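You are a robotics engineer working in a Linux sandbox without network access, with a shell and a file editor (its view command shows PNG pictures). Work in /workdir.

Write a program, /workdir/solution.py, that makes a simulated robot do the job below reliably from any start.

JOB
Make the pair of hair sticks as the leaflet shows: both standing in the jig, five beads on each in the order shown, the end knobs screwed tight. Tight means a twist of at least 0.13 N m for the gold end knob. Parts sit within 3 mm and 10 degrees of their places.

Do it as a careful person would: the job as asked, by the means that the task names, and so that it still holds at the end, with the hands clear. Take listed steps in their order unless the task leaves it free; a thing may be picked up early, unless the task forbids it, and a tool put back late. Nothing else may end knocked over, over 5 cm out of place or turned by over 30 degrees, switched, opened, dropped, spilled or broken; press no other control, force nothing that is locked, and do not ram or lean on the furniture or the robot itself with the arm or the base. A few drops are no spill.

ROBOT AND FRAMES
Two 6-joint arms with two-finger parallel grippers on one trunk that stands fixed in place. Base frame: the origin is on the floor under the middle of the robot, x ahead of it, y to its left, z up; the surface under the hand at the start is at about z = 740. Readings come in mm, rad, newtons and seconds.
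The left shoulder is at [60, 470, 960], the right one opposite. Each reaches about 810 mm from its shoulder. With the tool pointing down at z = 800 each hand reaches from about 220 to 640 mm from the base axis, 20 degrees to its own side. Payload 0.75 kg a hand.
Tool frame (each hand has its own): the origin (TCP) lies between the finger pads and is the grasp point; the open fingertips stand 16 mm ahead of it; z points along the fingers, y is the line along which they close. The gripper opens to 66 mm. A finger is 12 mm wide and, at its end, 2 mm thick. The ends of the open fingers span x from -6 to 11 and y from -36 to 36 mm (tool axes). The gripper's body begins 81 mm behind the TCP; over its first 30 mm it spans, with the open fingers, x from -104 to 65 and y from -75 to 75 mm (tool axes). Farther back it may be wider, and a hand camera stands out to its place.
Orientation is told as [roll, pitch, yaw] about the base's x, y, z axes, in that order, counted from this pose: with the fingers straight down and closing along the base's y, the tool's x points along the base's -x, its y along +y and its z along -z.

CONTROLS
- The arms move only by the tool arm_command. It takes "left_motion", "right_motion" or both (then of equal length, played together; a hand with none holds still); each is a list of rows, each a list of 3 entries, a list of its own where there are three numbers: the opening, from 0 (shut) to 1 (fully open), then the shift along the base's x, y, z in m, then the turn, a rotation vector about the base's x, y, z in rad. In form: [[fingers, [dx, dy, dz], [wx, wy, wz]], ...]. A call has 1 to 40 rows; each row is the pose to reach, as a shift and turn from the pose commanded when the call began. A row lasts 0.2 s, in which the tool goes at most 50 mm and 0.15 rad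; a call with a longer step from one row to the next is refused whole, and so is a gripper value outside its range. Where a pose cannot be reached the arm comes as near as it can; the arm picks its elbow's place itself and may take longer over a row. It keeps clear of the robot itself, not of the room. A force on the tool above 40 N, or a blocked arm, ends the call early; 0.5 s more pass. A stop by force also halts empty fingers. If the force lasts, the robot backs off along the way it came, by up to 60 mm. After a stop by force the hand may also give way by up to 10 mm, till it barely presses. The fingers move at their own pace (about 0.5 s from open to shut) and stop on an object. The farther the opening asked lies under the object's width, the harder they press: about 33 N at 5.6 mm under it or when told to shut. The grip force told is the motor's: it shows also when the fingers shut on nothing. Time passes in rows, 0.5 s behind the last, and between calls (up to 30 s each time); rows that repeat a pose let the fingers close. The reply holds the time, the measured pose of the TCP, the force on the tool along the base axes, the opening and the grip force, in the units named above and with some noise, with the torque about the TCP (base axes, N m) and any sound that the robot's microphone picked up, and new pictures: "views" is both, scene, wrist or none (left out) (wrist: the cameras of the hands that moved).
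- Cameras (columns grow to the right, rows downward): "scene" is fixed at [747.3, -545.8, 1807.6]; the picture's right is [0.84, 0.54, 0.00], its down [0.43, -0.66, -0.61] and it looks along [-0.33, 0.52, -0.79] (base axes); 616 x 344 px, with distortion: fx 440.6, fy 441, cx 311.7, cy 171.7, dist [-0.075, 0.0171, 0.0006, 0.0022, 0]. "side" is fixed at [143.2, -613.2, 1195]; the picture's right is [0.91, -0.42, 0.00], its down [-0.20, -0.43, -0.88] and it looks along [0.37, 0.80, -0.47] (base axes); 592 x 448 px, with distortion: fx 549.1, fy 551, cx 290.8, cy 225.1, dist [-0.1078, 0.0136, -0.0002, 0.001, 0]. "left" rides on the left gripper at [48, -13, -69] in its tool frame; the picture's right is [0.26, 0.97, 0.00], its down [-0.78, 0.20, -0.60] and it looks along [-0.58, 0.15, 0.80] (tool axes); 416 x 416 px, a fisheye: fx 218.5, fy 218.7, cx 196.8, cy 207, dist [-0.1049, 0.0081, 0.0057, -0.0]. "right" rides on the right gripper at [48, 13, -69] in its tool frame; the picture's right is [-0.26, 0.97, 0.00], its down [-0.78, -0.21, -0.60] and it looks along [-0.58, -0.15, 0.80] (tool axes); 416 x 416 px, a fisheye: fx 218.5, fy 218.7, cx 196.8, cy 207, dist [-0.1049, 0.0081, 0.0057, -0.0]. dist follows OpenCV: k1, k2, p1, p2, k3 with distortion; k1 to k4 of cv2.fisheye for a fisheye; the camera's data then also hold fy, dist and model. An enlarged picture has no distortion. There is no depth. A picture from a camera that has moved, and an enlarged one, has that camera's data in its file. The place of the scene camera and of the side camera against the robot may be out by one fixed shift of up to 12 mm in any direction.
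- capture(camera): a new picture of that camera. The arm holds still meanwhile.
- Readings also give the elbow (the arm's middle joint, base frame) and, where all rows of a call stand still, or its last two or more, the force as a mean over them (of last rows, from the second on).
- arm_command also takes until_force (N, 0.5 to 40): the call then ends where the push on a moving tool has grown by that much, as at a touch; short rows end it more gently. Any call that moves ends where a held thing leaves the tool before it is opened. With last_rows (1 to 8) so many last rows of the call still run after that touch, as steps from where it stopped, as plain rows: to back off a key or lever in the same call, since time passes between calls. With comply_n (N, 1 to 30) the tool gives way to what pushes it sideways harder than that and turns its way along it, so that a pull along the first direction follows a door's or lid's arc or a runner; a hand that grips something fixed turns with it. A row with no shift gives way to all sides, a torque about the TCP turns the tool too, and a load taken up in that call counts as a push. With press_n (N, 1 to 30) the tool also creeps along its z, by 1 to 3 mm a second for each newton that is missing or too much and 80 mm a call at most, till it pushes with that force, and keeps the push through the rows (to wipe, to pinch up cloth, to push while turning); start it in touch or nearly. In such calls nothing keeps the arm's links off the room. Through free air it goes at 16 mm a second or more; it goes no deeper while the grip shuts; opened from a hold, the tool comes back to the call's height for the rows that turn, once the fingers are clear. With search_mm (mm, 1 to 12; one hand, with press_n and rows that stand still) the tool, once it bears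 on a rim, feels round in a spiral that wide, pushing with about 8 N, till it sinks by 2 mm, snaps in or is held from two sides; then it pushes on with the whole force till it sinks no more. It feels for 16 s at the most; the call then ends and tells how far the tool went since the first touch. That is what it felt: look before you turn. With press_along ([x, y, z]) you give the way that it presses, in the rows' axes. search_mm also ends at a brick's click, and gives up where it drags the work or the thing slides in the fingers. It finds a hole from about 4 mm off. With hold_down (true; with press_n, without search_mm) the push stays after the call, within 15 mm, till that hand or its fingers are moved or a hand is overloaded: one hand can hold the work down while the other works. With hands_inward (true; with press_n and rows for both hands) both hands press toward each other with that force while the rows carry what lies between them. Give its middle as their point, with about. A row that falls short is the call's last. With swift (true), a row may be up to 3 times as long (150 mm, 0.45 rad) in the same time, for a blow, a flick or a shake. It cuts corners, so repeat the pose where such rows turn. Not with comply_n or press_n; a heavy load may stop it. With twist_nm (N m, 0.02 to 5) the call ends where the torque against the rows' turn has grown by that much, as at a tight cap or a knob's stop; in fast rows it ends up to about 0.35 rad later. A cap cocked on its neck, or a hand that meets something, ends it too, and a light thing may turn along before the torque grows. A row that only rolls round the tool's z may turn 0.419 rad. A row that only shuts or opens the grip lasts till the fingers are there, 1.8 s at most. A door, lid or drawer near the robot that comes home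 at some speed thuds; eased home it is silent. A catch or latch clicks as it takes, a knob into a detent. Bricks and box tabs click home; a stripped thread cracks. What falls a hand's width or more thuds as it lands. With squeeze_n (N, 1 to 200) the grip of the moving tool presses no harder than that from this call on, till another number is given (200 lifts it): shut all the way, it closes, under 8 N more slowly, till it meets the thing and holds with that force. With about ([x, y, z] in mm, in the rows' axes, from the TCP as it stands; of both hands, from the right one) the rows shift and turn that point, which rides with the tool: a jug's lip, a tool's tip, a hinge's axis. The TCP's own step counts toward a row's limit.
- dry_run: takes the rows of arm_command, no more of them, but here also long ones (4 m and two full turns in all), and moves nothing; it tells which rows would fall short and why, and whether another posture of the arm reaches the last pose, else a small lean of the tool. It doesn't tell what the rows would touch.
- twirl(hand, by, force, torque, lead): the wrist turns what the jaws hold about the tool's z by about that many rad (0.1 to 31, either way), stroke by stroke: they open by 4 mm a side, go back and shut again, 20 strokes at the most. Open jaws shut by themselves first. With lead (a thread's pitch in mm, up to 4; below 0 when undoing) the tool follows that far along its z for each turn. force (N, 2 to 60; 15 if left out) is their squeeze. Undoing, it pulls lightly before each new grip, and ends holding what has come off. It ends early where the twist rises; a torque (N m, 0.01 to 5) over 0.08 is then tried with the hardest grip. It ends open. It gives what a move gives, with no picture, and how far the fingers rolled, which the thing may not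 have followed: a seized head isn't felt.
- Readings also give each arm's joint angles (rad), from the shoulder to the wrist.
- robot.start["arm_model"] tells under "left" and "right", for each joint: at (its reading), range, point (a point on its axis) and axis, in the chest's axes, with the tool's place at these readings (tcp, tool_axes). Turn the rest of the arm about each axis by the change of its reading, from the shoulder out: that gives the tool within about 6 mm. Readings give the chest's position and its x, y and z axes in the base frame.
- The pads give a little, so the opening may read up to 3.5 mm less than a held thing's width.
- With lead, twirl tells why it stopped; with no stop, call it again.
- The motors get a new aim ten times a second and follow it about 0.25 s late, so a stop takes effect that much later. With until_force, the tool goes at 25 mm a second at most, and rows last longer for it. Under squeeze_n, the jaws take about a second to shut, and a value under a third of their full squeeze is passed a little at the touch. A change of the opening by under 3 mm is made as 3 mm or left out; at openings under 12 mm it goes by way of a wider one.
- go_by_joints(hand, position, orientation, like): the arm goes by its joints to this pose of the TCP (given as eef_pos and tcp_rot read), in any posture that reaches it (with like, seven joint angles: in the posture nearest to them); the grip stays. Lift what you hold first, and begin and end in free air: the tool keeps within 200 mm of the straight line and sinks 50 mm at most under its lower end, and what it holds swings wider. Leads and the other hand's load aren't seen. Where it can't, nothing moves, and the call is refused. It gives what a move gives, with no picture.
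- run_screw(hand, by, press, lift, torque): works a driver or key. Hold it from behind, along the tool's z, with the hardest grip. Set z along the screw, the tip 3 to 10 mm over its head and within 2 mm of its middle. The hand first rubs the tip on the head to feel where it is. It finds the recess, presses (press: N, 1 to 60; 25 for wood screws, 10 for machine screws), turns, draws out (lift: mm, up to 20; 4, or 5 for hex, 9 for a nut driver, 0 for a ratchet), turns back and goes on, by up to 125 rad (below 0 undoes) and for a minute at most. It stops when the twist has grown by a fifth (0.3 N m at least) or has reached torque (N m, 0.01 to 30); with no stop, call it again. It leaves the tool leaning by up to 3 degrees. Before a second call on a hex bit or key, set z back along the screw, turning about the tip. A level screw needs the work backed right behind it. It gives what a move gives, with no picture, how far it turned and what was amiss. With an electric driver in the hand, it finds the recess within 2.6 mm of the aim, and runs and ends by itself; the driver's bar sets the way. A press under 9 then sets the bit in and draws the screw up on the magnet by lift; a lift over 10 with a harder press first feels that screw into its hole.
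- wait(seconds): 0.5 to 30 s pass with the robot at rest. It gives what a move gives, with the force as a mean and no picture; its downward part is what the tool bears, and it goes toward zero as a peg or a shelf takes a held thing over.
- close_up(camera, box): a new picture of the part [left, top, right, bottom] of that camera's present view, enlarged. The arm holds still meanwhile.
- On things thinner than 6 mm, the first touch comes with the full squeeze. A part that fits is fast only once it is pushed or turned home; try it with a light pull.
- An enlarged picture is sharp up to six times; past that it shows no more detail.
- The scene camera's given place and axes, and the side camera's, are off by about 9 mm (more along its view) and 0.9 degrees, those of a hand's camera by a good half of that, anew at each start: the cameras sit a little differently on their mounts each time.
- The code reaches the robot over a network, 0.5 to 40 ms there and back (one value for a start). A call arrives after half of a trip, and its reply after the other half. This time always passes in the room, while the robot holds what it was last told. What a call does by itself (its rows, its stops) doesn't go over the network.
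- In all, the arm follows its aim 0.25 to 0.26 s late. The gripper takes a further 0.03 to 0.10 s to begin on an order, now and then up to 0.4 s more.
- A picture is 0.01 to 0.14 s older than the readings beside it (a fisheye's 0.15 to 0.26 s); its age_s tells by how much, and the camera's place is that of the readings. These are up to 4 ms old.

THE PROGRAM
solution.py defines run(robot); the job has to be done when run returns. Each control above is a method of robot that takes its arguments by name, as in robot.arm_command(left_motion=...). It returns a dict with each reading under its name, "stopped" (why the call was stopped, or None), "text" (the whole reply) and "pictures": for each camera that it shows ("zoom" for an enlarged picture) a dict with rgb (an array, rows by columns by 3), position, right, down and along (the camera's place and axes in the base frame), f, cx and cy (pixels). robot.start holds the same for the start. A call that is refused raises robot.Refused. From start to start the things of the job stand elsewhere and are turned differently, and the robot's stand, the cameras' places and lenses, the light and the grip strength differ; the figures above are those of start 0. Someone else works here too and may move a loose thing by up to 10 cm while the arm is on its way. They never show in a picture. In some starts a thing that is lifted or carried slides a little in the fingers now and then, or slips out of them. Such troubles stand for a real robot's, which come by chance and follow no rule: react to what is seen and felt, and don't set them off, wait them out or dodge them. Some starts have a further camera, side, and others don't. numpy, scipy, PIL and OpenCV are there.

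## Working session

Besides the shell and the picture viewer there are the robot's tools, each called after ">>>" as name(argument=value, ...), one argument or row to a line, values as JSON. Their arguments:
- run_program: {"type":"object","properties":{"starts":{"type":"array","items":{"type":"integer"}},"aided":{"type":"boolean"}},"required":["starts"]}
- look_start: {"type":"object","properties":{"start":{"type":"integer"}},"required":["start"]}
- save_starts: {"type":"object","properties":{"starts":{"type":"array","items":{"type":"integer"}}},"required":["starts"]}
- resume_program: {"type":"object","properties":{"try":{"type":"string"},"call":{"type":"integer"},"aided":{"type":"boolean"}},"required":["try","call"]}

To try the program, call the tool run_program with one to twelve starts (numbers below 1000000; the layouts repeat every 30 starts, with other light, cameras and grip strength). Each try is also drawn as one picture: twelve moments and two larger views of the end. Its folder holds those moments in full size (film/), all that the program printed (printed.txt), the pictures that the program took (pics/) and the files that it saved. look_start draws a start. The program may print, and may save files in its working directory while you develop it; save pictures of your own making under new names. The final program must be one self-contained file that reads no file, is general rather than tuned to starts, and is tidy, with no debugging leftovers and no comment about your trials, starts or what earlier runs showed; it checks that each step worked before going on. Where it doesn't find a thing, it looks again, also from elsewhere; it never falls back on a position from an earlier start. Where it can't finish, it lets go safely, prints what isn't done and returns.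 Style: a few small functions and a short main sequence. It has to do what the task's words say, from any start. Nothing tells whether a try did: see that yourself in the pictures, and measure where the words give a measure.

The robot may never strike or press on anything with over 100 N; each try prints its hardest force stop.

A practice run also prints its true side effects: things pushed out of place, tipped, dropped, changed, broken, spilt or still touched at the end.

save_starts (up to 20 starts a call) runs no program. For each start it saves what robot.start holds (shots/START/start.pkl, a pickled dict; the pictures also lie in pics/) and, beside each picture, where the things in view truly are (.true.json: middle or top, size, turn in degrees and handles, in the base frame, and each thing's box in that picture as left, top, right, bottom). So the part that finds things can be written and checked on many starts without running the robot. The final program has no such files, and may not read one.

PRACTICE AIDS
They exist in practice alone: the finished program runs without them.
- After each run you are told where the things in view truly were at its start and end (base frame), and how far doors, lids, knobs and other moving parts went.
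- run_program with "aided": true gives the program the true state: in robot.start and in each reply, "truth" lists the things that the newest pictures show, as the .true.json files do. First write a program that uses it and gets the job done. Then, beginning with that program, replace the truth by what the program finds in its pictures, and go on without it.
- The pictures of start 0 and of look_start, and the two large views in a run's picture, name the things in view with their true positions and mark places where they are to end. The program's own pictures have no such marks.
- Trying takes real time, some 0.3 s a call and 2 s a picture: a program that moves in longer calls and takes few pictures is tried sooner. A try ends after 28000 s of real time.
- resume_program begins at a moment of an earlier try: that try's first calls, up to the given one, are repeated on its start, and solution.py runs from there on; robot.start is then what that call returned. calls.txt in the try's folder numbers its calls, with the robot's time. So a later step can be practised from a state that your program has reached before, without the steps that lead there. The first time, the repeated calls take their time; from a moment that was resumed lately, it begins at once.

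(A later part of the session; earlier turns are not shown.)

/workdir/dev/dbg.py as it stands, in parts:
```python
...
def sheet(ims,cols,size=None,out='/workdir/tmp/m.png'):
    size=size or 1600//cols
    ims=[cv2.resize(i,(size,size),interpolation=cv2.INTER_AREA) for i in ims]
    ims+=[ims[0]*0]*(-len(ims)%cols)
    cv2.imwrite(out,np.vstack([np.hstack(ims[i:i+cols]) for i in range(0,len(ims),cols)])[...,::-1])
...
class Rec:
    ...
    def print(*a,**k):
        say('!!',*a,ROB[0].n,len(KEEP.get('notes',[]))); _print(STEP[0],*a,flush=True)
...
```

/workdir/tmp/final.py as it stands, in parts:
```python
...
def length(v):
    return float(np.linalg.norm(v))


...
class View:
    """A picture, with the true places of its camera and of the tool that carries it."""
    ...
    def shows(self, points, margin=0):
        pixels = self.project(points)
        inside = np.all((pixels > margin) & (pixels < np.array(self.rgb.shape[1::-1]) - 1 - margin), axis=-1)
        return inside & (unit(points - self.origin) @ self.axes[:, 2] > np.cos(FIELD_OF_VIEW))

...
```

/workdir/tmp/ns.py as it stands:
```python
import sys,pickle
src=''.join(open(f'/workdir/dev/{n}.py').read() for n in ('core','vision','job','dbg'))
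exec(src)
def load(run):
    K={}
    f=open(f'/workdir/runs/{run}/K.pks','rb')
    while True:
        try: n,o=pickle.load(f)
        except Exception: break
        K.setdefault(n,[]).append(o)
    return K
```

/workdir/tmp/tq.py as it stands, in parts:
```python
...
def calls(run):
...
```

>>> run_program(
  starts=[300,304,307,309,312,316,319,322,326,328],
)

```text
start 300: the program ran to its end; ended at 2710 s after 1166 calls; force stops 0; side effects: none; picture: runs/082_start300/film.png
truly, at the start (base frame, mm): brown hair stick middle [388.0, 302.0, 764.0], turned 0.0 degrees; gold spacer bead middle [402.0, -141.0, 748.0], turned -116.0 degrees; pink barrel bead middle [398.0, -36.0, 751.0], turned -116.0 degrees; white pearl bead middle [427.0, -204.0, 752.0], turned -116.0 degrees; teal faceted bead middle [422.0, -100.0, 751.0], turned -116.0 degrees; purple drum bead middle [337.0, -160.0, 749.0], turned -116.0 degrees; brown hair stick middle [436.0, 302.0, 764.0], turned 0.0 degrees; gold spacer bead middle [488.0, -81.0, 748.0], turned -116.0 degrees; pink barrel bead middle [382.0, -182.0, 751.0], turned -116.0 degrees; white pearl bead middle [378.0, -78.0, 752.0], turned -116.0 degrees; teal faceted bead middle [357.0, -119.0, 751.0], turned -116.0 degrees; purple drum bead middle [467.0, -122.0, 749.0], turned -116.0 degrees; gold end knob middle [539.0, 323.0, 757.0], turned -91.0 degrees; gold end knob middle [537.0, 278.0, 757.0], turned -90.0 degrees; orange barrel bead middle [443.0, -59.0, 751.0], turned -116.0 degrees; bead tray middle [412.0, -120.0, 744.0], turned -116.0 degrees
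truly, at the end (base frame, mm): brown hair stick middle [472.0, 40.0, 841.0], turned 86.0 degrees; gold spacer bead middle [472.0, 39.0, 871.0], turned -153.0 degrees; pink barrel bead middle [472.0, 39.0, 883.0], turned 180.0 degrees; white pearl bead middle [472.0, 39.0, 898.0], turned -147.0 degrees; teal faceted bead middle [472.0, 120.0, 913.0], turned 19.0 degrees; purple drum bead middle [472.0, 120.0, 925.0], turned -144.0 degrees; brown hair stick middle [472.0, 120.0, 841.0], turned 86.0 degrees; gold spacer bead middle [471.0, 120.0, 871.0], turned -114.0 degrees; pink barrel bead middle [471.0, 121.0, 883.0], turned -52.0 degrees; white pearl bead middle [470.0, 128.0, 898.0], turned -113.0 degrees; teal faceted bead middle [472.0, 39.0, 913.0], turned -166.0 degrees; purple drum bead middle [472.0, 39.0, 925.0], turned -128.0 degrees; gold end knob middle [472.0, 39.0, 941.0], turned 151.0 degrees; gold end knob middle [472.0, 120.0, 941.0], turned -46.0 degrees; green faceted bead middle [447.0, -163.0, 751.0], turned -116.0 degrees; bead tray middle [412.0, -120.0, 744.0], turned -116.0 degrees

start 304: the program ran to its end; ended at 2785 s after 1178 calls; force stops 0; side effects: none; picture: runs/082_start304/film.png
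truly, at the start (base frame, mm): brown hair stick middle [388.0, 352.0, 764.0], turned 0.0 degrees; gold spacer bead middle [400.0, -145.0, 748.0], turned -75.0 degrees; pink barrel bead middle [327.0, -69.0, 751.0], turned -75.0 degrees; white pearl bead middle [460.0, -176.0, 752.0], turned -75.0 degrees; teal faceted bead middle [387.0, -100.0, 751.0], turned -75.0 degrees; purple drum bead middle [364.0, -202.0, 749.0], turned -75.0 degrees; brown hair stick middle [436.0, 352.0, 764.0], turned 0.0 degrees; gold spacer bead middle [424.0, -43.0, 748.0], turned -75.0 degrees; pink barrel bead middle [412.0, -189.0, 751.0], turned -75.0 degrees; white pearl bead middle [339.0, -113.0, 752.0], turned -75.0 degrees; teal faceted bead middle [351.0, -158.0, 751.0], turned -75.0 degrees; purple drum bead middle [436.0, -87.0, 749.0], turned -75.0 degrees; gold end knob middle [542.0, 374.0, 757.0], turned -90.0 degrees; gold end knob middle [542.0, 326.0, 757.0], turned -90.0 degrees; orange barrel bead middle [375.0, -56.0, 751.0], turned -75.0 degrees; bead tray middle [394.0, -122.0, 744.0], turned -75.0 degrees
truly, at the end (base frame, mm): brown hair stick middle [472.0, 170.0, 841.0], turned 86.0 degrees; gold spacer bead middle [472.0, 90.0, 871.0], turned 40.0 degrees; pink barrel bead middle [472.0, 90.0, 883.0], turned -92.0 degrees; white pearl bead middle [472.0, 169.0, 898.0], turned -118.0 degrees; teal faceted bead middle [472.0, 169.0, 913.0], turned -119.0 degrees; purple drum bead middle [472.0, 90.0, 925.0], turned -79.0 degrees; brown hair stick middle [472.0, 90.0, 841.0], turned 86.0 degrees; gold spacer bead middle [472.0, 169.0, 871.0], turned -103.0 degrees; pink barrel bead middle [472.0, 169.0, 883.0], turned -103.0 degrees; white pearl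 bead middle [472.0, 90.0, 898.0], turned -93.0 degrees; teal faceted bead middle [472.0, 90.0, 913.0], turned -126.0 degrees; purple drum bead middle [472.0, 169.0, 925.0], turned -103.0 degrees; gold end knob middle [472.0, 169.0, 941.0], turned 138.0 degrees; gold end knob middle [472.0, 90.0, 941.0], turned -35.0 degrees; bandana middle [490.0, -440.0, 744.0], its own corners [[292.0, -536.0, 740.0], [545.0, -456.0, 744.0], [695.0, -390.0, 741.0], [385.0, -521.0, 741.0]], 60% lying open; bead tray middle [395.0, -124.0, 744.0], turned -75.0 degrees
Trying again: it does not go in.

start 307: the program ran to its end; ended at 2916 s after 1273 calls; force stops 0; side effects: none; picture: runs/082_start307/film.png
truly, at the start (base frame, mm): brown hair stick middle [338.0, 302.0, 764.0], turned 0.0 degrees; gold spacer bead middle [340.0, -210.0, 748.0], turned -110.0 degrees; pink barrel bead middle [325.0, -106.0, 751.0], turned -110.0 degrees; white pearl bead middle [372.0, -270.0, 752.0], turned -110.0 degrees; teal faceted bead middle [356.0, -167.0, 751.0], turned -110.0 degrees; purple drum bead middle [278.0, -236.0, 749.0], turned -110.0 degrees; brown hair stick middle [386.0, 302.0, 764.0], turned 0.0 degrees; gold spacer bead middle [419.0, -140.0, 748.0], turned -110.0 degrees; pink barrel bead middle [325.0, -253.0, 751.0], turned -110.0 degrees; white pearl bead middle [309.0, -150.0, 752.0], turned -110.0 degrees; teal faceted bead middle [293.0, -193.0, 751.0], turned -110.0 degrees; purple drum bead middle [403.0, -184.0, 749.0], turned -110.0 degrees; gold end knob middle [497.0, 332.0, 757.0], turned -87.0 degrees; gold end knob middle [494.0, 298.0, 757.0], turned -103.0 degrees; orange barrel bead middle [372.0, -123.0, 751.0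], turned -110.0 degrees; bead tray middle [348.0, -188.0, 744.0], turned -110.0 degrees
truly, at the end (base frame, mm): brown hair stick middle [422.0, 40.0, 841.0], turned 86.0 degrees; gold spacer bead middle [422.0, 40.0, 871.0], turned 30.0 degrees; pink barrel bead middle [422.0, 120.0, 883.0], turned -118.0 degrees; white pearl bead middle [423.0, 40.0, 898.0], turned -142.0 degrees; teal faceted bead middle [423.0, 40.0, 913.0], turned -143.0 degrees; purple drum bead middle [422.0, 40.0, 925.0], turned 166.0 degrees; brown hair stick middle [422.0, 120.0, 841.0], turned 86.0 degrees; gold spacer bead middle [422.0, 120.0, 871.0], turned -131.0 degrees; pink barrel bead middle [423.0, 40.0, 883.0], turned -88.0 degrees; white pearl bead middle [422.0, 120.0, 898.0], turned -118.0 degrees; teal faceted bead middle [422.0, 120.0, 913.0], turned -128.0 degrees; purple drum bead middle [421.0, 120.0, 925.0], turned -104.0 degrees; gold end knob middle [422.0, 120.0, 941.0], turned 122.0 degrees; gold end knob middle [422.0, 40.0, 941.0], turned -84.0 degrees; green faceted bead middle [388.0, -227.0, 751.0], turned -110.0 degrees; bead tray middle [348.0, -188.0, 744.0], turned -110.0 degrees
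Trying again: there is no room to move the end knob.

start 309: the program ran to its end; ended at 2317 s after 997 calls; force stops 0; side effects: none; picture: runs/082_start309/film.png
truly, at the start (base frame, mm): brown hair stick middle [288.0, 402.0, 764.0], turned 0.0 degrees; gold spacer bead middle [330.0, -94.0, 748.0], turned -113.0 degrees; pink barrel bead middle [319.0, 11.0, 751.0], turned -113.0 degrees; white pearl bead middle [358.0, -155.0, 752.0], turned -113.0 degrees; teal faceted bead middle [347.0, -51.0, 751.0], turned -113.0 degrees; purple drum bead middle [266.0, -117.0, 749.0], turned -113.0 degrees; brown hair stick middle [336.0, 402.0, 764.0], turned 0.0 degrees; gold spacer bead middle [411.0, -28.0, 748.0], turned -113.0 degrees; pink barrel bead middle [312.0, -136.0, 751.0], turned -113.0 degrees; white pearl bead middle [301.0, -32.0, 752.0], turned -113.0 degrees; teal faceted bead middle [283.0, -74.0, 751.0], turned -113.0 degrees; purple drum bead middle [393.0, -70.0, 749.0], turned -113.0 degrees; gold end knob middle [447.0, 426.0, 757.0], turned -85.0 degrees; gold end knob middle [432.0, 391.0, 757.0], turned -72.0 degrees; orange barrel bead middle [365.0, -9.0, 751.0], turned -113.0 degrees; bead tray middle [338.0, -72.0, 744.0], turned -113.0 degrees
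truly, at the end (base frame, mm): brown hair stick middle [372.0, 220.0, 841.0], turned 86.0 degrees; gold spacer bead middle [372.0, 141.0, 871.0], turned -61.0 degrees; pink barrel bead middle [372.0, 141.0, 883.0], turned -133.0 degrees; white pearl bead middle [372.0, 141.0, 898.0], turned 128.0 degrees; teal faceted bead middle [372.0, 141.0, 913.0], turned -104.0 degrees; purple drum bead middle [372.0, 141.0, 925.0], turned -93.0 degrees; brown hair stick middle [372.0, 140.0, 841.0], turned 86.0 degrees; gold spacer bead middle [372.0, 220.0, 871.0], turned -141.0 degrees; pink barrel bead middle [372.0, 220.0, 883.0], turned -144.0 degrees; white pearl bead middle [372.0, 220.0, 898.0], turned -133.0 degrees; teal faceted bead middle [372.0, 220.0, 913.0], turned -113.0 degrees; purple drum bead middle [372.0, 220.0, 925.0], turned -139.0 degrees; gold end knob middle [372.0, 141.0, 941.0], turned 141.0 degrees; gold end knob middle [372.0, 219.0, 941.0], turned -104.0 degrees; bandana middle [390.0, -390.0, 744.0], its own corners [[192.0, -486.0, 740.0], [445.0, -406.0, 744.0], [595.0, -340.0, 741.0], [286.0, -471.0, 741.0]], 60% lying open; green faceted bead middle [375.0, -113.0, 751.0], turned -113.0 degrees

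start 312: the program ran to its end; ended at 2767 s after 1216 calls; force stops 0; side effects: none; picture: runs/082_start312/film.png
truly, at the start (base frame, mm): brown hair stick middle [338.0, 302.0, 764.0], turned 0.0 degrees; gold spacer bead middle [419.0, -184.0, 748.0], turned -65.0 degrees; pink barrel bead middle [335.0, -122.0, 751.0], turned -65.0 degrees; white pearl bead middle [484.0, -204.0, 752.0], turned -65.0 degrees; teal faceted bead middle [400.0, -143.0, 751.0], turned -65.0 degrees; purple drum bead middle [394.0, -247.0, 749.0], turned -65.0 degrees; brown hair stick middle [386.0, 302.0, 764.0], turned 0.0 degrees; gold spacer bead middle [425.0, -80.0, 748.0], turned -65.0 degrees; pink barrel bead middle [439.0, -226.0, 751.0], turned -65.0 degrees; white pearl bead middle [355.0, -164.0, 752.0], turned -65.0 degrees; teal faceted bead middle [374.0, -206.0, 751.0], turned -65.0 degrees; purple drum bead middle [445.0, -121.0, 749.0], turned -65.0 degrees; gold end knob middle [493.0, 327.0, 757.0], turned -95.0 degrees; gold end knob middle [492.0, 276.0, 757.0], turned -90.0 degrees; orange barrel bead middle [380.0, -101.0, 751.0], turned -65.0 degrees; bead tray middle [410.0, -163.0, 744.0], turned -65.0 degrees
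truly, at the end (base frame, mm): brown hair stick middle [422.0, 40.0, 841.0], turned 86.0 degrees; gold spacer bead middle [421.0, 120.0, 871.0], turned 173.0 degrees; pink barrel bead middle [422.0, 120.0, 883.0], turned -73.0 degrees; white pearl bead middle [422.0, 40.0, 898.0], turned -110.0 degrees; teal faceted bead middle [422.0, 120.0, 913.0], turned -83.0 degrees; purple drum bead middle [422.0, 40.0, 925.0], turned -92.0 degrees; brown hair stick middle [422.0, 120.0, 841.0], turned 86.0 degrees; gold spacer bead middle [422.0, 40.0, 871.0], turned -95.0 degrees; pink barrel bead middle [422.0, 40.0, 883.0], turned -74.0 degrees; white pearl bead middle [422.0, 120.0, 898.0], turned -100.0 degrees; teal faceted bead middle [422.0, 40.0, 913.0], turned -138.0 degrees; purple drum bead middle [422.0, 120.0, 925.0], turned -32.0 degrees; gold end knob middle [422.0, 40.0, 941.0], turned 126.0 degrees; gold end knob middle [422.0, 120.0, 941.0], turned -45.0 degrees; bead tray middle [410.0, -163.0, 744.0], turned -65.0 degrees; bandana middle [440.0, -490.0, 744.0], its own corners [[242.0, -586.0, 740.0], [495.0, -506.0, 744.0], [645.0, -440.0, 741.0], [335.0, -571.0, 741.0]], 60% lying open

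start 316: the program ran to its end; ended at 2614 s after 1147 calls; force stops 0; side effects: none; picture: runs/082_start316/film.png
truly, at the start (base frame, mm): brown hair stick middle [338.0, 302.0, 764.0], turned 0.0 degrees; gold spacer bead middle [417.0, -220.0, 748.0], turned -69.0 degrees; pink barrel bead middle [337.0, -152.0, 751.0], turned -69.0 degrees; white pearl bead middle [480.0, -245.0, 752.0], turned -69.0 degrees; teal faceted bead middle [400.0, -177.0, 751.0], turned -69.0 degrees; purple drum bead middle [387.0, -281.0, 749.0], turned -69.0 degrees; brown hair stick middle [386.0, 302.0, 764.0], turned 0.0 degrees; gold spacer bead middle [431.0, -116.0, 748.0], turned -69.0 degrees; pink barrel bead middle [433.0, -263.0, 751.0], turned -69.0 degrees; white pearl bead middle [354.0, -195.0, 752.0], turned -69.0 degrees; teal faceted bead middle [370.0, -238.0, 751.0], turned -69.0 degrees; purple drum bead middle [447.0, -159.0, 749.0], turned -69.0 degrees; gold end knob middle [482.0, 313.0, 757.0], turned -51.0 degrees; gold end knob middle [486.0, 271.0, 757.0], turned -86.0 degrees; orange barrel bead middle [384.0, -134.0, 751.0], turned -69.0 degrees; bead tray middle [409.0, -199.0, 744.0], turned -69.0 degrees
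truly, at the end (base frame, mm): brown hair stick middle [422.0, 40.0, 841.0], turned 86.0 degrees; gold spacer bead middle [424.0, 119.0, 871.0], turned -131.0 degrees; pink barrel bead middle [422.0, 40.0, 883.0], turned -93.0 degrees; white pearl bead middle [422.0, 40.0, 898.0], turned -69.0 degrees; teal faceted bead middle [425.0, 119.0, 913.0], turned -105.0 degrees; purple drum bead middle [422.0, 40.0, 925.0], turned -86.0 degrees; brown hair stick middle [423.0, 119.0, 841.0], turned 90.0 degrees; gold spacer bead middle [422.0, 40.0, 871.0], turned -111.0 degrees; pink barrel bead middle [424.0, 119.0, 883.0], turned -73.0 degrees; white pearl bead middle [424.0, 119.0, 898.0], turned -131.0 degrees; teal faceted bead middle [422.0, 40.0, 913.0], turned -130.0 degrees; purple drum bead middle [424.0, 118.0, 925.0], turned -160.0 degrees; gold end knob middle [422.0, 40.0, 941.0], turned -33.0 degrees; gold end knob middle [424.0, 118.0, 941.0], turned -53.0 degrees; bead tray middle [410.0, -199.0, 744.0], turned -69.0 degrees; green faceted bead middle [464.0, -203.0, 751.0], turned -69.0 degrees

start 319: the program ran to its end; ended at 2340 s after 1006 calls; force stops 0; side effects: none; picture: runs/082_start319/film.png
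truly, at the start (base frame, mm): brown hair stick middle [288.0, 402.0, 764.0], turned 0.0 degrees; gold spacer bead middle [328.0, -119.0, 748.0], turned -83.0 degrees; pink barrel bead middle [267.0, -34.0, 751.0], turned -83.0 degrees; white pearl bead middle [383.0, -158.0, 752.0], turned -83.0 degrees; teal faceted bead middle [322.0, -73.0, 751.0], turned -83.0 degrees; purple drum bead middle [284.0, -171.0, 749.0], turned -83.0 degrees; brown hair stick middle [336.0, 402.0, 764.0], turned 0.0 degrees; gold spacer bead middle [366.0, -21.0, 748.0], turned -83.0 degrees; pink barrel bead middle [334.0, -165.0, 751.0], turned -83.0 degrees; white pearl bead middle [273.0, -79.0, 752.0], turned -83.0 degrees; teal faceted bead middle [278.0, -125.0, 751.0], turned -83.0 degrees; purple drum bead middle [372.0, -67.0, 749.0], turned -83.0 degrees; gold end knob middle [446.0, 437.0, 757.0], turned -14.0 degrees; gold end knob middle [439.0, 378.0, 757.0], turned -99.0 degrees; bandana middle [390.0, -390.0, 744.0], its own corners [[192.0, -486.0, 740.0], [445.0, -406.0, 744.0], [595.0, -340.0, 741.0], [285.0, -471.0, 741.0]], 60% lying open
truly, at the end (base frame, mm): brown hair stick middle [372.0, 140.0, 841.0], turned 86.0 degrees; gold spacer bead middle [373.0, 140.0, 871.0], turned -80.0 degrees; pink barrel bead middle [372.0, 141.0, 883.0], turned -34.0 degrees; white pearl bead middle [372.0, 141.0, 898.0], turned -39.0 degrees; teal faceted bead middle [372.0, 221.0, 913.0], turned -104.0 degrees; purple drum bead middle [372.0, 220.0, 925.0], turned -71.0 degrees; brown hair stick middle [372.0, 220.0, 841.0], turned 86.0 degrees; gold spacer bead middle [372.0, 220.0, 871.0], turned -135.0 degrees; pink barrel bead middle [372.0, 221.0, 883.0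], turned -22.0 degrees; white pearl bead middle [372.0, 221.0, 898.0], turned -20.0 degrees; teal faceted bead middle [372.0, 141.0, 913.0], turned -87.0 degrees; purple drum bead middle [372.0, 140.0, 925.0], turned -118.0 degrees; gold end knob middle [372.0, 140.0, 941.0], turned -60.0 degrees; gold end knob middle [372.0, 220.0, 941.0], turned -76.0 degrees; bandana middle [390.0, -390.0, 744.0], its own corners [[192.0, -486.0, 740.0], [445.0, -406.0, 744.0], [595.0, -340.0, 741.0], [285.0, -471.0, 741.0]], 60% lying open; green faceted bead middle [378.0, -113.0, 751.0], turned -83.0 degrees

start 322: the program ran to its end; ended at 2970 s after 1315 calls; force stops 0; side effects: none; picture: runs/082_start322/film.png
truly, at the start (base frame, mm): brown hair stick middle [388.0, 302.0, 764.0], turned 0.0 degrees; gold spacer bead middle [415.0, -175.0, 748.0], turned -109.0 degrees; pink barrel bead middle [397.0, -71.0, 751.0], turned -109.0 degrees; white pearl bead middle [447.0, -234.0, 752.0], turned -109.0 degrees; teal faceted bead middle [430.0, -131.0, 751.0], turned -109.0 degrees; purple drum bead middle [352.0, -202.0, 749.0], turned -109.0 degrees; brown hair stick middle [436.0, 302.0, 764.0], turned 0.0 degrees; gold spacer bead middle [492.0, -104.0, 748.0], turned -109.0 degrees; pink barrel bead middle [400.0, -218.0, 751.0], turned -109.0 degrees; white pearl bead middle [382.0, -115.0, 752.0], turned -109.0 degrees; teal faceted bead middle [367.0, -158.0, 751.0], turned -109.0 degrees; purple drum bead middle [477.0, -148.0, 749.0], turned -109.0 degrees; gold end knob middle [542.0, 333.0, 757.0], turned -94.0 degrees; gold end knob middle [539.0, 277.0, 757.0], turned -93.0 degrees; orange barrel bead middle [445.0, -88.0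, 751.0], turned -109.0 degrees; bead tray middle [422.0, -153.0, 744.0], turned -109.0 degrees
truly, at the end (base frame, mm): brown hair stick middle [472.0, 40.0, 841.0], turned 87.0 degrees; gold spacer bead middle [472.0, 40.0, 871.0], turned -157.0 degrees; pink barrel bead middle [472.0, 40.0, 883.0], turned -146.0 degrees; white pearl bead middle [472.0, 121.0, 898.0], turned -113.0 degrees; teal faceted bead middle [473.0, 40.0, 913.0], turned -136.0 degrees; purple drum bead middle [472.0, 120.0, 925.0], turned -131.0 degrees; brown hair stick middle [472.0, 120.0, 841.0], turned 86.0 degrees; gold spacer bead middle [472.0, 121.0, 871.0], turned -152.0 degrees; pink barrel bead middle [472.0, 121.0, 883.0], turned -95.0 degrees; white pearl bead middle [472.0, 41.0, 898.0], turned -148.0 degrees; teal faceted bead middle [472.0, 121.0, 913.0], turned -126.0 degrees; purple drum bead middle [473.0, 40.0, 925.0], turned -136.0 degrees; gold end knob middle [472.0, 120.0, 941.0], turned -123.0 degrees; gold end knob middle [472.0, 40.0, 941.0], turned -68.0 degrees; green faceted bead middle [462.0, -191.0, 751.0], turned -109.0 degrees; bead tray middle [422.0, -153.0, 744.0], turned -109.0 degrees

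start 326: the program ran to its end; ended at 2729 s after 1178 calls; force stops 0; side effects: none; picture: runs/082_start326/film.png
truly, at the start (base frame, mm): brown hair stick middle [338.0, 302.0, 764.0], turned 0.0 degrees; gold spacer bead middle [340.0, -141.0, 748.0], turned -121.0 degrees; pink barrel bead middle [344.0, -36.0, 751.0], turned -121.0 degrees; white pearl bead middle [359.0, -206.0, 752.0], turned -121.0 degrees; teal faceted bead middle [363.0, -101.0, 751.0], turned -121.0 degrees; purple drum bead middle [273.0, -154.0, 749.0], turned -121.0 degrees; brown hair stick middle [386.0, 302.0, 764.0], turned 0.0 degrees; gold spacer bead middle [430.0, -88.0, 748.0], turned -121.0 degrees; pink barrel bead middle [316.0, -180.0, 751.0], turned -121.0 degrees; white pearl bead middle [321.0, -75.0, 752.0], turned -121.0 degrees; teal faceted bead middle [297.0, -115.0, 751.0], turned -121.0 degrees; purple drum bead middle [406.0, -127.0, 749.0], turned -121.0 degrees; gold end knob middle [490.0, 333.0, 757.0], turned -90.0 degrees; gold end knob middle [493.0, 280.0, 757.0], turned -93.0 degrees; orange barrel bead middle [387.0, -62.0, 751.0], turned -121.0 degrees; bead tray middle [352.0, -121.0, 744.0], turned -121.0 degrees
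truly, at the end (base frame, mm): brown hair stick middle [422.0, 40.0, 841.0], turned 86.0 degrees; gold spacer bead middle [422.0, 39.0, 871.0], turned -173.0 degrees; pink barrel bead middle [422.0, 39.0, 883.0], turned -173.0 degrees; white pearl bead middle [422.0, 120.0, 898.0], turned -130.0 degrees; teal faceted bead middle [422.0, 39.0, 913.0], turned 150.0 degrees; purple drum bead middle [422.0, 39.0, 925.0], turned -131.0 degrees; brown hair stick middle [422.0, 120.0, 841.0], turned 86.0 degrees; gold spacer bead middle [422.0, 119.0, 871.0], turned -156.0 degrees; pink barrel bead middle [422.0, 119.0, 883.0], turned -84.0 degrees; white pearl bead middle [422.0, 39.0, 898.0], turned -169.0 degrees; teal faceted bead middle [422.0, 120.0, 913.0], turned -149.0 degrees; purple drum bead middle [422.0, 120.0, 925.0], turned -162.0 degrees; gold end knob middle [422.0, 120.0, 941.0], turned -52.0 degrees; gold end knob middle [422.0, 39.0, 941.0], turned -55.0 degrees; green faceted bead middle [382.0, -167.0, 751.0], turned -121.0 degrees; bandana middle [440.0, -490.0, 744.0], its own corners [[242.0, -586.0, 740.0], [495.0, -506.0, 744.0], [645.0, -440.0, 741.0], [335.0, -571.0, 741.0]], 60% lying open
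Trying again: no loose end knob is to be seen.

start 328: the program ran to its end; ended at 3122 s after 1361 calls; force stops 0; side effects: none; picture: runs/082_start328/film.png
truly, at the start (base frame, mm): brown hair stick middle [338.0, 302.0, 764.0], turned 0.0 degrees; gold spacer bead middle [444.0, -207.0, 748.0], turned -74.0 degrees; pink barrel bead middle [371.0, -132.0, 751.0], turned -74.0 degrees; white pearl bead middle [505.0, -238.0, 752.0], turned -74.0 degrees; teal faceted bead middle [432.0, -163.0, 751.0], turned -74.0 degrees; purple drum bead middle [409.0, -265.0, 749.0], turned -74.0 degrees; brown hair stick middle [386.0, 302.0, 764.0], turned 0.0 degrees; gold spacer bead middle [467.0, -105.0, 748.0], turned -74.0 degrees; pink barrel bead middle [457.0, -251.0, 751.0], turned -74.0 degrees; white pearl bead middle [384.0, -177.0, 752.0], turned -74.0 degrees; teal faceted bead middle [396.0, -221.0, 751.0], turned -74.0 degrees; purple drum bead middle [480.0, -149.0, 749.0], turned -74.0 degrees; gold end knob middle [492.0, 318.0, 757.0], turned -89.0 degrees; gold end knob middle [492.0, 276.0, 757.0], turned -90.0 degrees; orange barrel bead middle [419.0, -119.0, 751.0], turned -74.0 degrees; bead tray middle [438.0, -185.0, 744.0], turned -74.0 degrees
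truly, at the end (base frame, mm): brown hair stick middle [422.0, 120.0, 841.0], turned 86.0 degrees; gold spacer bead middle [422.0, 40.0, 871.0], turned -147.0 degrees; pink barrel bead middle [422.0, 40.0, 883.0], turned -108.0 degrees; white pearl bead middle [422.0, 40.0, 898.0], turned -110.0 degrees; teal faceted bead middle [422.0, 40.0, 913.0], turned -84.0 degrees; purple drum bead middle [422.0, 41.0, 925.0], turned -86.0 degrees; brown hair stick middle [422.0, 40.0, 841.0], turned 86.0 degrees; gold spacer bead middle [422.0, 120.0, 871.0], turned -10.0 degrees; pink barrel bead middle [422.0, 120.0, 883.0], turned -37.0 degrees; white pearl bead middle [422.0, 120.0, 898.0], turned -85.0 degrees; teal faceted bead middle [422.0, 120.0, 913.0], turned -91.0 degrees; purple drum bead middle [422.0, 120.0, 925.0], turned -75.0 degrees; gold end knob middle [422.0, 120.0, 941.0], turned 157.0 degrees; gold end knob middle [422.0, 40.0, 941.0], turned -51.0 degrees; bead tray middle [438.0, -185.0, 744.0], turned -74.0 degrees; bandana middle [440.0, -490.0, 744.0], its own corners [[242.0, -586.0, 740.0], [495.0, -506.0, 744.0], [645.0, -440.0, 741.0], [335.0, -571.0, 741.0]], 60% lying open
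```

```bash
cd /workdir && cmp solution.py tmp/final_082.py && ls runs/082_start300 runs/082_start300/film && ls runs/082_start300/pics | wc -l && ls runs/082_start300/pics | tail -40 | tr '\n' ' '; tail -3 runs/082_start300/calls.txt; tail -3 runs/082_start316/calls.txt
```

```text
runs/082_start300:
calls.txt
film
film.png
pics
printed.txt
solution.py

runs/082_start300/film:
00_0s.png
01_50s.png
02_142s.png
03_228s.png
04_371s.png
05_591s.png
06_910s.png
07_1122s.png
08_1384s.png
09_1721s.png
10_2236s.png
11_2710s.png
552
750_zoom.json 750_zoom.png 759_zoom.json 759_zoom.png 761_left.json 761_left.png 763_left.json 763_left.png 764_zoom.json 764_zoom.png 765_zoom.json 765_zoom.png 768_zoom.json 768_zoom.png 772_zoom.json 772_zoom.png 774_zoom.json 774_zoom.png 779_zoom.json 779_zoom.png 782_zoom.json 782_zoom.png 784_zoom.json 784_zoom.png 786_zoom.json 786_zoom.png 788_zoom.json 788_zoom.png 789_zoom.json 789_zoom.png 790_zoom.json 790_zoom.png 791_zoom.json 791_zoom.png 792_zoom.json 792_zoom.png 811_zoom.json 811_zoom.png 812_zoom.json 812_zoom.png 1164 2699.8 s arm_command
1165 2704.5 s arm_command
1166 2710.5 s arm_command
1145 2605.3 s arm_command
1146 2609.0 s arm_command
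1147 2614.4 s arm_command
```

View /workdir/runs/082_start300/film.png

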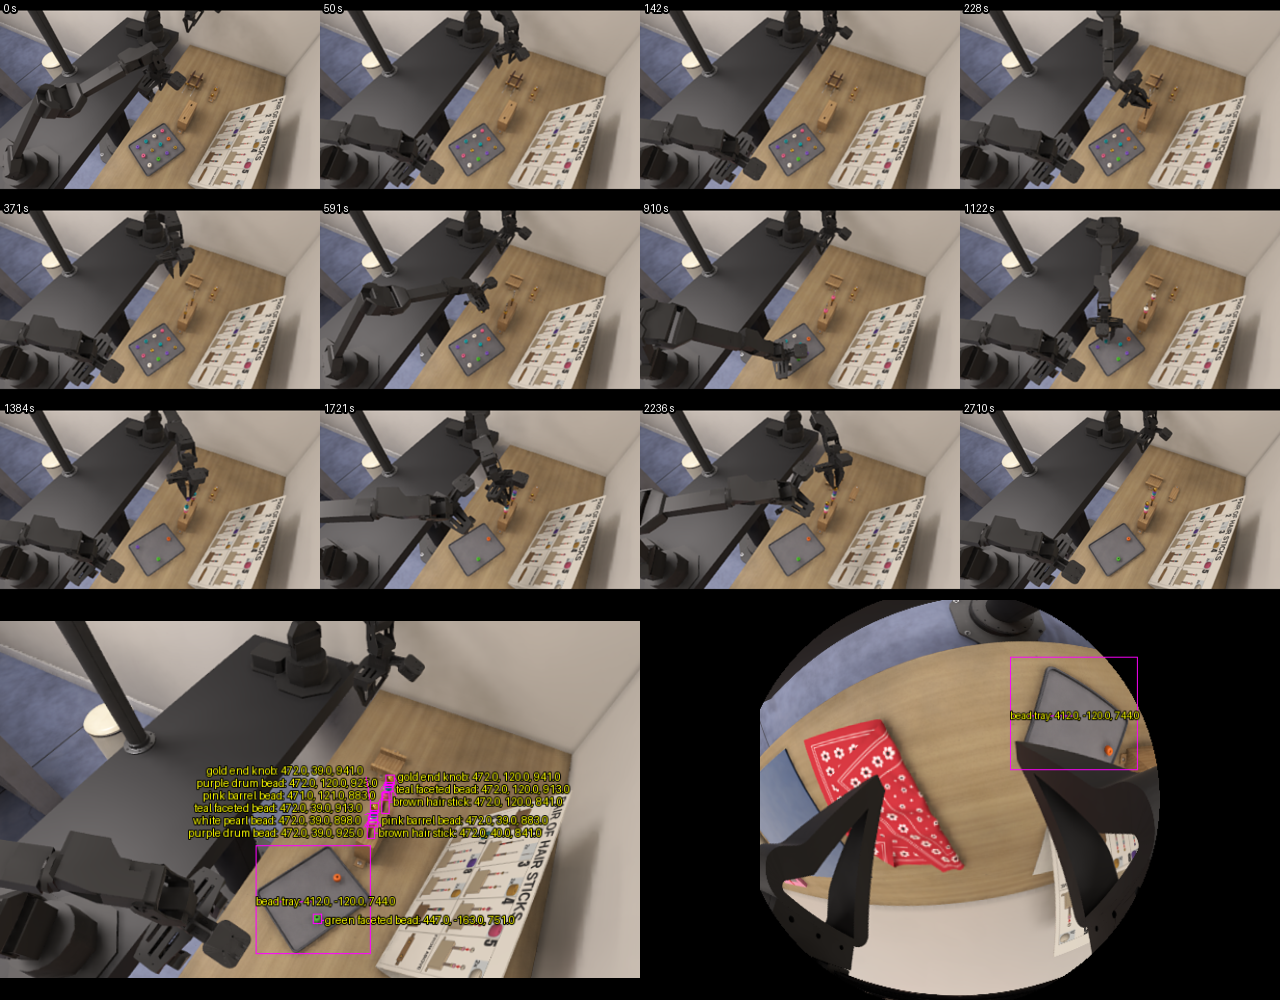

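```bash
cd /workdir && python3 - <<'EOF'
exec(open('/workdir/tmp/ns.py').read())
import json,glob
fs=sorted(glob.glob('/workdir/runs/082_start300/pics/*.png'),key=lambda f:int(f.split('/')[-1].split('_')[0]))
sel=[]
for f in fs:
    n=int(f.split('/')[-1].split('_')[0])
    if n<440 or 'zoom' not in f: continue
    p=json.load(open(f[:-4]+'.json')); p['rgb']=cv2.imread(f)[...,::-1].copy()
    R=np.column_stack([p['right'],p['down'],p['along']]); v=View(p,(np.array(p['position'],float),R),(np.zeros(3),np.eye(3)))
    if v.origin[2]>960 and v.shows(np.array([472,120,905.]),-60) and length(v.origin-(472,120,905))<300:
        im=p['rgb'].copy(); cv2.putText(im,str(n),(5,40),0,1.4,(255,255,0),3); sel.append(im)
print(len(sel)); sheet(sel[-32:],8,200)
EOF
```

```text
15
```

View /workdir/tmp/m.png

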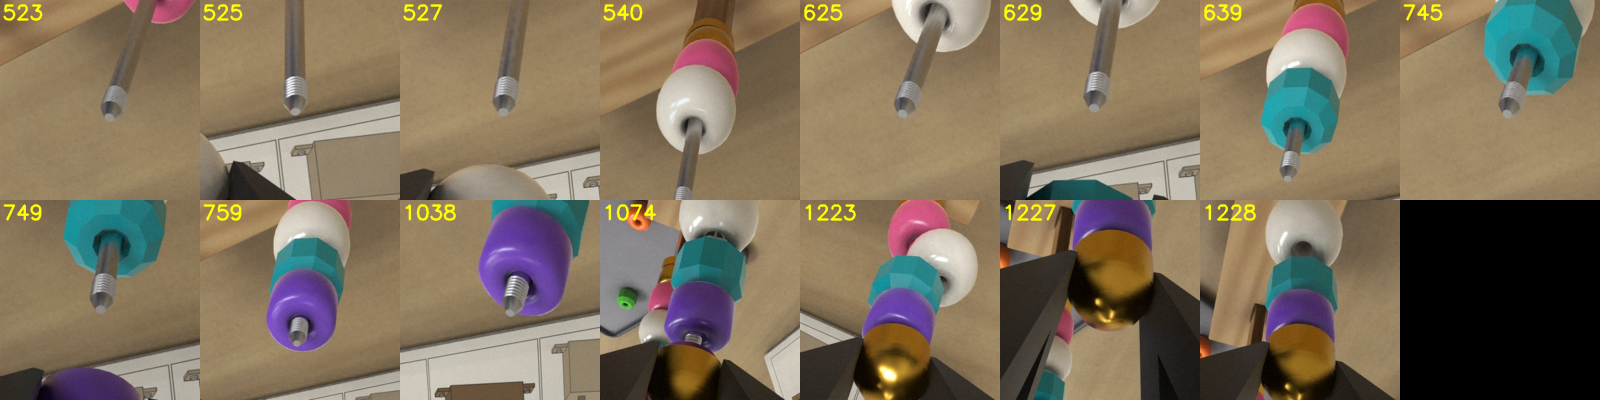

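```bash
cd /workdir && python3 - <<'EOF'
import glob
for d in sorted(glob.glob('/workdir/runs/082_start*')):
    L=[l.split() for l in open(d+'/calls.txt')]
    t=[float(l[1]) for l in L]; k=[l[3] for l in L]
    dur=lambda i:f"{t[i]-t[i-1]:.1f}{'' if k[i]=='arm_command' else 'c'}"
    print(d[-3:],'end:',' '.join(dur(i) for i in range(len(L)-14,len(L))))
print()
for s in ('300','304','309','312'):
    L=[l.split() for l in open(f'/workdir/runs/082_start{s}/calls.txt')]
    t=[float(l[1]) for l in L]; k=[l[3] for l in L]
    idx=[i for i in range(len(L)-5) if all(k[i+j]=='close_up' for j in range(5))]
    for i in idx[-2:]:
        print(s,i+1,' '.join(f"{t[j]-t[j-1]:.1f}{'' if k[j]=='arm_command' else 'c'}" for j in range(i,i+36)))
EOF
sed -n '/    def move(self/,/^def stations/p' dev/core.py
```

```text
300 end: 0.2c 1.5 4.4 1.4 0.0c 0.1c 1.5 3.6 1.7 3.9 1.3 2.6 4.7 6.0
304 end: 0.1c 1.3 4.3 1.4 0.0c 0.1c 1.6 3.3 1.3 1.3 1.8 2.5 4.2 6.0
307 end: 1.8 2.3 1.7 2.3 1.7 2.4 1.7 2.3 1.3 1.3 1.1 2.5 4.0 5.3
309 end: 0.1c 1.5 4.3 1.3 0.1c 0.0c 1.6 3.3 1.4 1.2 1.4 2.5 3.3 5.0
312 end: 0.1c 1.5 4.4 1.3 0.0c 0.1c 1.5 3.6 1.3 3.5 1.3 2.5 4.2 5.3
316 end: 0.1c 1.5 4.3 1.3 0.0c 0.2c 1.5 3.5 1.3 1.4 1.3 2.5 3.7 5.4
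319 end: 0.1c 1.6 4.3 1.3 0.1c 0.1c 1.5 3.4 1.3 3.5 1.3 2.6 4.1 5.0
322 end: 0.1c 1.5 4.4 1.3 0.0c 0.1c 1.5 3.6 1.3 3.5 1.3 2.6 4.5 6.2
326 end: 0.1c 1.5 4.4 1.3 0.0c 0.1c 1.6 3.3 1.3 4.0 1.1 2.5 4.2 5.3
328 end: 0.1c 1.6 4.3 1.4 0.0c 0.2c 1.9 3.4 1.3 2.8 1.3 2.6 4.1 5.4

300 728 0.0c 0.2c 0.3c 0.3c 0.5c 1.8 2.5 1.7 2.6 1.7 2.4 1.9 1.7 2.4 1.7 2.6 1.7 2.5 2.0 2.7 2.9 2.6 0.0c 0.1c 2.8 1.3 2.6 5.4 1.8 2.7 1.7 2.6 1.7 2.8 2.9 1.3
300 978 0.0c 0.1c 0.4c 0.2c 0.5c 1.7 2.6 1.7 2.6 1.7 2.8 1.7 2.5 1.8 2.5 2.0 1.7 2.5 1.8 2.7 1.7 2.6 1.7 2.5 2.0 2.9 3.0 2.5 0.0c 0.1c 3.0 1.4 2.5 5.8 1.7 2.5
304 761 0.0c 0.1c 0.3c 0.2c 0.6c 1.8 2.5 1.7 2.8 1.7 2.8 1.7 2.7 1.8 2.5 1.8 2.7 2.9 2.6 0.0c 0.1c 3.0 1.8 2.5 5.7 1.7 2.3 3.4 1.3 5.2 1.7 5.2 1.3 5.2 1.7 5.2
304 1005 0.0c 0.1c 0.4c 0.2c 0.5c 1.7 2.6 1.7 2.5 1.8 2.5 1.7 2.6 1.7 2.6 1.9 2.5 2.9 2.6 0.0c 0.2c 2.9 1.4 2.5 6.0 1.7 2.5 1.8 2.7 1.7 2.6 1.7 2.6 4.1 1.3 7.0
309 633 0.0c 0.1c 0.6c 0.1c 0.5c 1.8 2.5 1.7 2.6 1.7 2.3 1.7 2.4 1.7 2.3 2.0 2.9 2.9 2.5 0.0c 0.2c 2.8 1.3 2.5 6.2 1.7 2.3 1.7 2.3 1.8 2.3 1.7 2.3 4.2 1.3 7.8
309 831 0.0c 0.1c 0.2c 0.2c 0.4c 1.8 2.6 2.1 1.7 2.3 1.7 2.3 1.8 2.3 1.9 2.7 3.0 2.5 0.0c 0.1c 2.8 1.3 2.5 5.1 1.8 2.5 4.1 1.3 11.4 1.5 6.6 1.3 11.4 1.3 6.5 1.3
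312 762 0.0c 0.1c 0.4c 0.3c 0.5c 1.8 2.5 1.8 2.5 1.7 2.7 1.8 2.5 1.7 2.3 1.7 1.8 2.3 1.7 2.5 1.7 2.6 1.7 2.3 1.9 2.8 2.9 2.5 0.0c 0.1c 2.8 1.4 2.5 5.8 1.7 2.5
312 1004 0.0c 0.1c 0.4c 0.2c 0.4c 1.8 2.6 1.7 1.7 2.5 1.7 2.6 1.7 2.3 1.7 2.6 1.7 2.5 2.1 2.5 3.0 2.5 0.0c 0.1c 2.8 1.3 2.5 6.0 1.7 2.5 1.8 2.5 1.7 2.5 1.8 2.3
    def move(self, *poses, step=30.0, **options):
        self.follow(self.route(poses, step), **options)

    def flick(self, *poses):
        """Goes through some poses that lie close together, in one swift row each."""
        path = [self.joints + self.offsets]
        for pose in poses:
            path.append(self.inverse(*pose, path[-1]))
        self.follow(path[1:], learn=0.0, swift=True)

    def approach(self, position, rotation, within=0.7, run_up=12 * Z, tries=5):
        """Comes to a pose from a little way off, over again until it lies on the line of the run-up."""
        for attempt in range(tries):
            self.move((position + run_up, rotation), learn=0.0)
            self.move((position, rotation), step=3.0, learn=1 / (1.3 + attempt))
            miss = self.position - position
            if length(np.cross(miss, unit(run_up))) < within and abs(miss @ unit(run_up)) < 2.5 * within:
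                return

    def dip(self, depth):
        """Lowers the hand by the shoulder alone: at the shoulder's height that is straight down, with no veering."""
        joints, lever = self.joints + self.offsets, length(self.position - self.shoulder)
        parts = np.linspace(0, depth, int(depth) + 1)[1:]
        self.follow([joints + np.eye(6)[1] * part / lever for part in parts], learn=0.0)

    def grip(self, opening, **options):
        self.opening = max(0.0, opening)
        self.send([self.aim] * 3, **options)

    @staticmethod
    def camera_axes(picture):
        return nearest_rotation(np.array([picture["right"], picture["down"], picture["along"]]).T)

    def joints_in(self, picture, near):
        """The joint readings that a picture was taken with."""
        axes = self.camera_axes(picture) @ self.told_mount[1].T
        position = picture["position"] + self.shift - self.camera_shift - axes @ self.told_mount[0]
        return self.inverse(position, axes, near)

    def view_of(self, picture, joints):
        return View(picture, self.forward(joints + self.offsets), self.mount)

    def look(self):
        picture = self.robot.capture(camera=self.side)["pictures"][self.side]
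        return self.view_of(picture, self.joints_in(picture, self.joints))

    def look_closely(self, point, radius):
        """An enlarged picture of what lies within the radius of a point."""
        wide = self.view_of(self.lens, self.joints)
        middle = wide.project(point)
        half = max(12.0, radius / length(point - wide.origin) * wide.focal[0])
        size = np.array(wide.rgb.shape[1::-1])
        low = np.clip(middle - half, 0, size - 2 * half)
        box = [int(edge) for edge in (*low, *(low + 2 * half))]
        picture = self.robot.close_up(camera=self.side, box=box)["pictures"]["zoom"]
        return self.view_of(picture, self.joints_in(picture, self.joints))


# ---------------------------------------------------------------- calibration

def steady_picture(views):
    """What all views of a hand camera share: the dark fingers on a light ground."""
    return np.percentile([cv2.cvtColor(view.rgb, cv2.COLOR_RGB2GRAY) for view in views], 85, axis=0)


def matched_rays(views, facing):
    """Rows (view, view, ray, ray) for features seen twice, found in pictures redrawn to face one way."""
    steady = steady_picture(views)
    scenery = cv2.erode(np.uint8(steady > 0.5 * np.percentile(steady, 80)), np.ones((9, 9)))
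    grid = np.stack([*np.meshgrid(*[np.arange(-450, 450) / 360] * 2), np.ones((900, 900))], -1) @ facing.T
    sift, features = cv2.SIFT_create(2000, contrastThreshold=0.015, enable_precise_upscale=True), []
    for view in views:
        pixels = view.project(view.origin + grid).astype(np.float32)
        grey = cv2.remap(cv2.cvtColor(view.rgb, cv2.COLOR_RGB2GRAY), pixels, None, cv2.INTER_CUBIC)
        points = sift.detect(grey, cv2.remap(scenery, pixels, None, cv2.INTER_NEAREST))
        points = list({point.pt: point for point in points}.values())
        for point in points:
            point.angle = 0.0
        if len(points) > 10:
            points, looks = sift.compute(grey, points)
            rays = unit([[(p.pt[0] - 450) / 360, (p.pt[1] - 450) / 360, 1] for p in points])
            features.append((views.index(view), rays @ facing.T @ view.axes, looks))
    return [(i, j, *rays_i[best.queryIdx], *rays_j[best.trainIdx])
            for (i, rays_i, looks_i), (j, rays_j, looks_j) in itertools.combinations(features, 2)
            for best, second in cv2.BFMatcher().knnMatch(looks_i, looks_j, k=2)
            if best.distance < 0.7 * second.distance]


def fit_offsets(arm, shots):
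    """Fits the joints' offsets and the camera's mount so that all shots (picture, joints) agree."""
    views = [arm.view_of(*shot) for shot in shots]
    pairs = np.reshape(matched_rays(views, attitude(0)) + matched_rays(views, attitude(0, 1.2)), (-1, 8))
    pairs = pairs[np.sum(pairs[:, 2:5] * pairs[:, 5:], axis=1) < np.cos(0.02)]
    first, second = pairs[:, :2].astype(int).T
    spread = np.r_[1e-4, 0.002, 0.002, 0.06, 0.06, 0.06, [5.0] * 3, [0.008] * 3]

    def gaps(values):
        values = values * spread
        arm.offsets = values[:6]
        arm.mount = arm.told_mount[0] + values[6:9], turn(values[9:]) @ arm.told_mount[1]
        views = [arm.view_of(*shot) for shot in shots]
        origins, axes = np.array([v.origin for v in views]), np.array([v.axes for v in views])
        a = np.einsum("nij,nj->ni", axes[first], pairs[:, 2:5])
        b = np.einsum("nij,nj->ni", axes[second], pairs[:, 5:])
        base = unit(origins[second] - origins[first])
        return np.sum(np.cross(a, b) * base, 1) / np.sqrt(np.sum(np.cross(a, base) ** 2 + np.cross(b, base) ** 2, 1))

    def misfit(values, scale):
        misses = gaps(values) / scale
        return np.r_[np.sign(misses) * np.sqrt(np.log1p(misses ** 2)), 4 * values]

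    values = np.zeros(12)
    for scale in (0.02, 0.005, 0.0015):
        values = least_squares(misfit, values, args=(scale,), max_nfev=25).x
    return int(np.sum(abs(gaps(values)) < 0.002))


def survey(arm):
    """Takes a picture at each station; returns the shots (picture, joints)."""
    pictures, joints = [], []
    for pose in stations(arm):
        arm.move(pose)
        pictures.append(arm.look().picture)
        joints.append(arm.joints)
    poses = [arm.forward(j) for j in joints]
    fit = np.linalg.lstsq(np.vstack([np.c_[axes, np.eye(3)] for _, axes in poses]),
                          np.hstack([p["position"] - at for p, (at, _) in zip(pictures, poses)]), rcond=None)[0]
    arm.told_mount = arm.mount = (
        fit[:3], nearest_rotation(sum(axes.T @ arm.camera_axes(p) for p, (_, axes) in zip(pictures, poses))))
    arm.camera_shift = fit[3:]
    return [(picture, arm.joints_in(picture, near)) for picture, near in zip(pictures, joints)]


def stations(arm):
```

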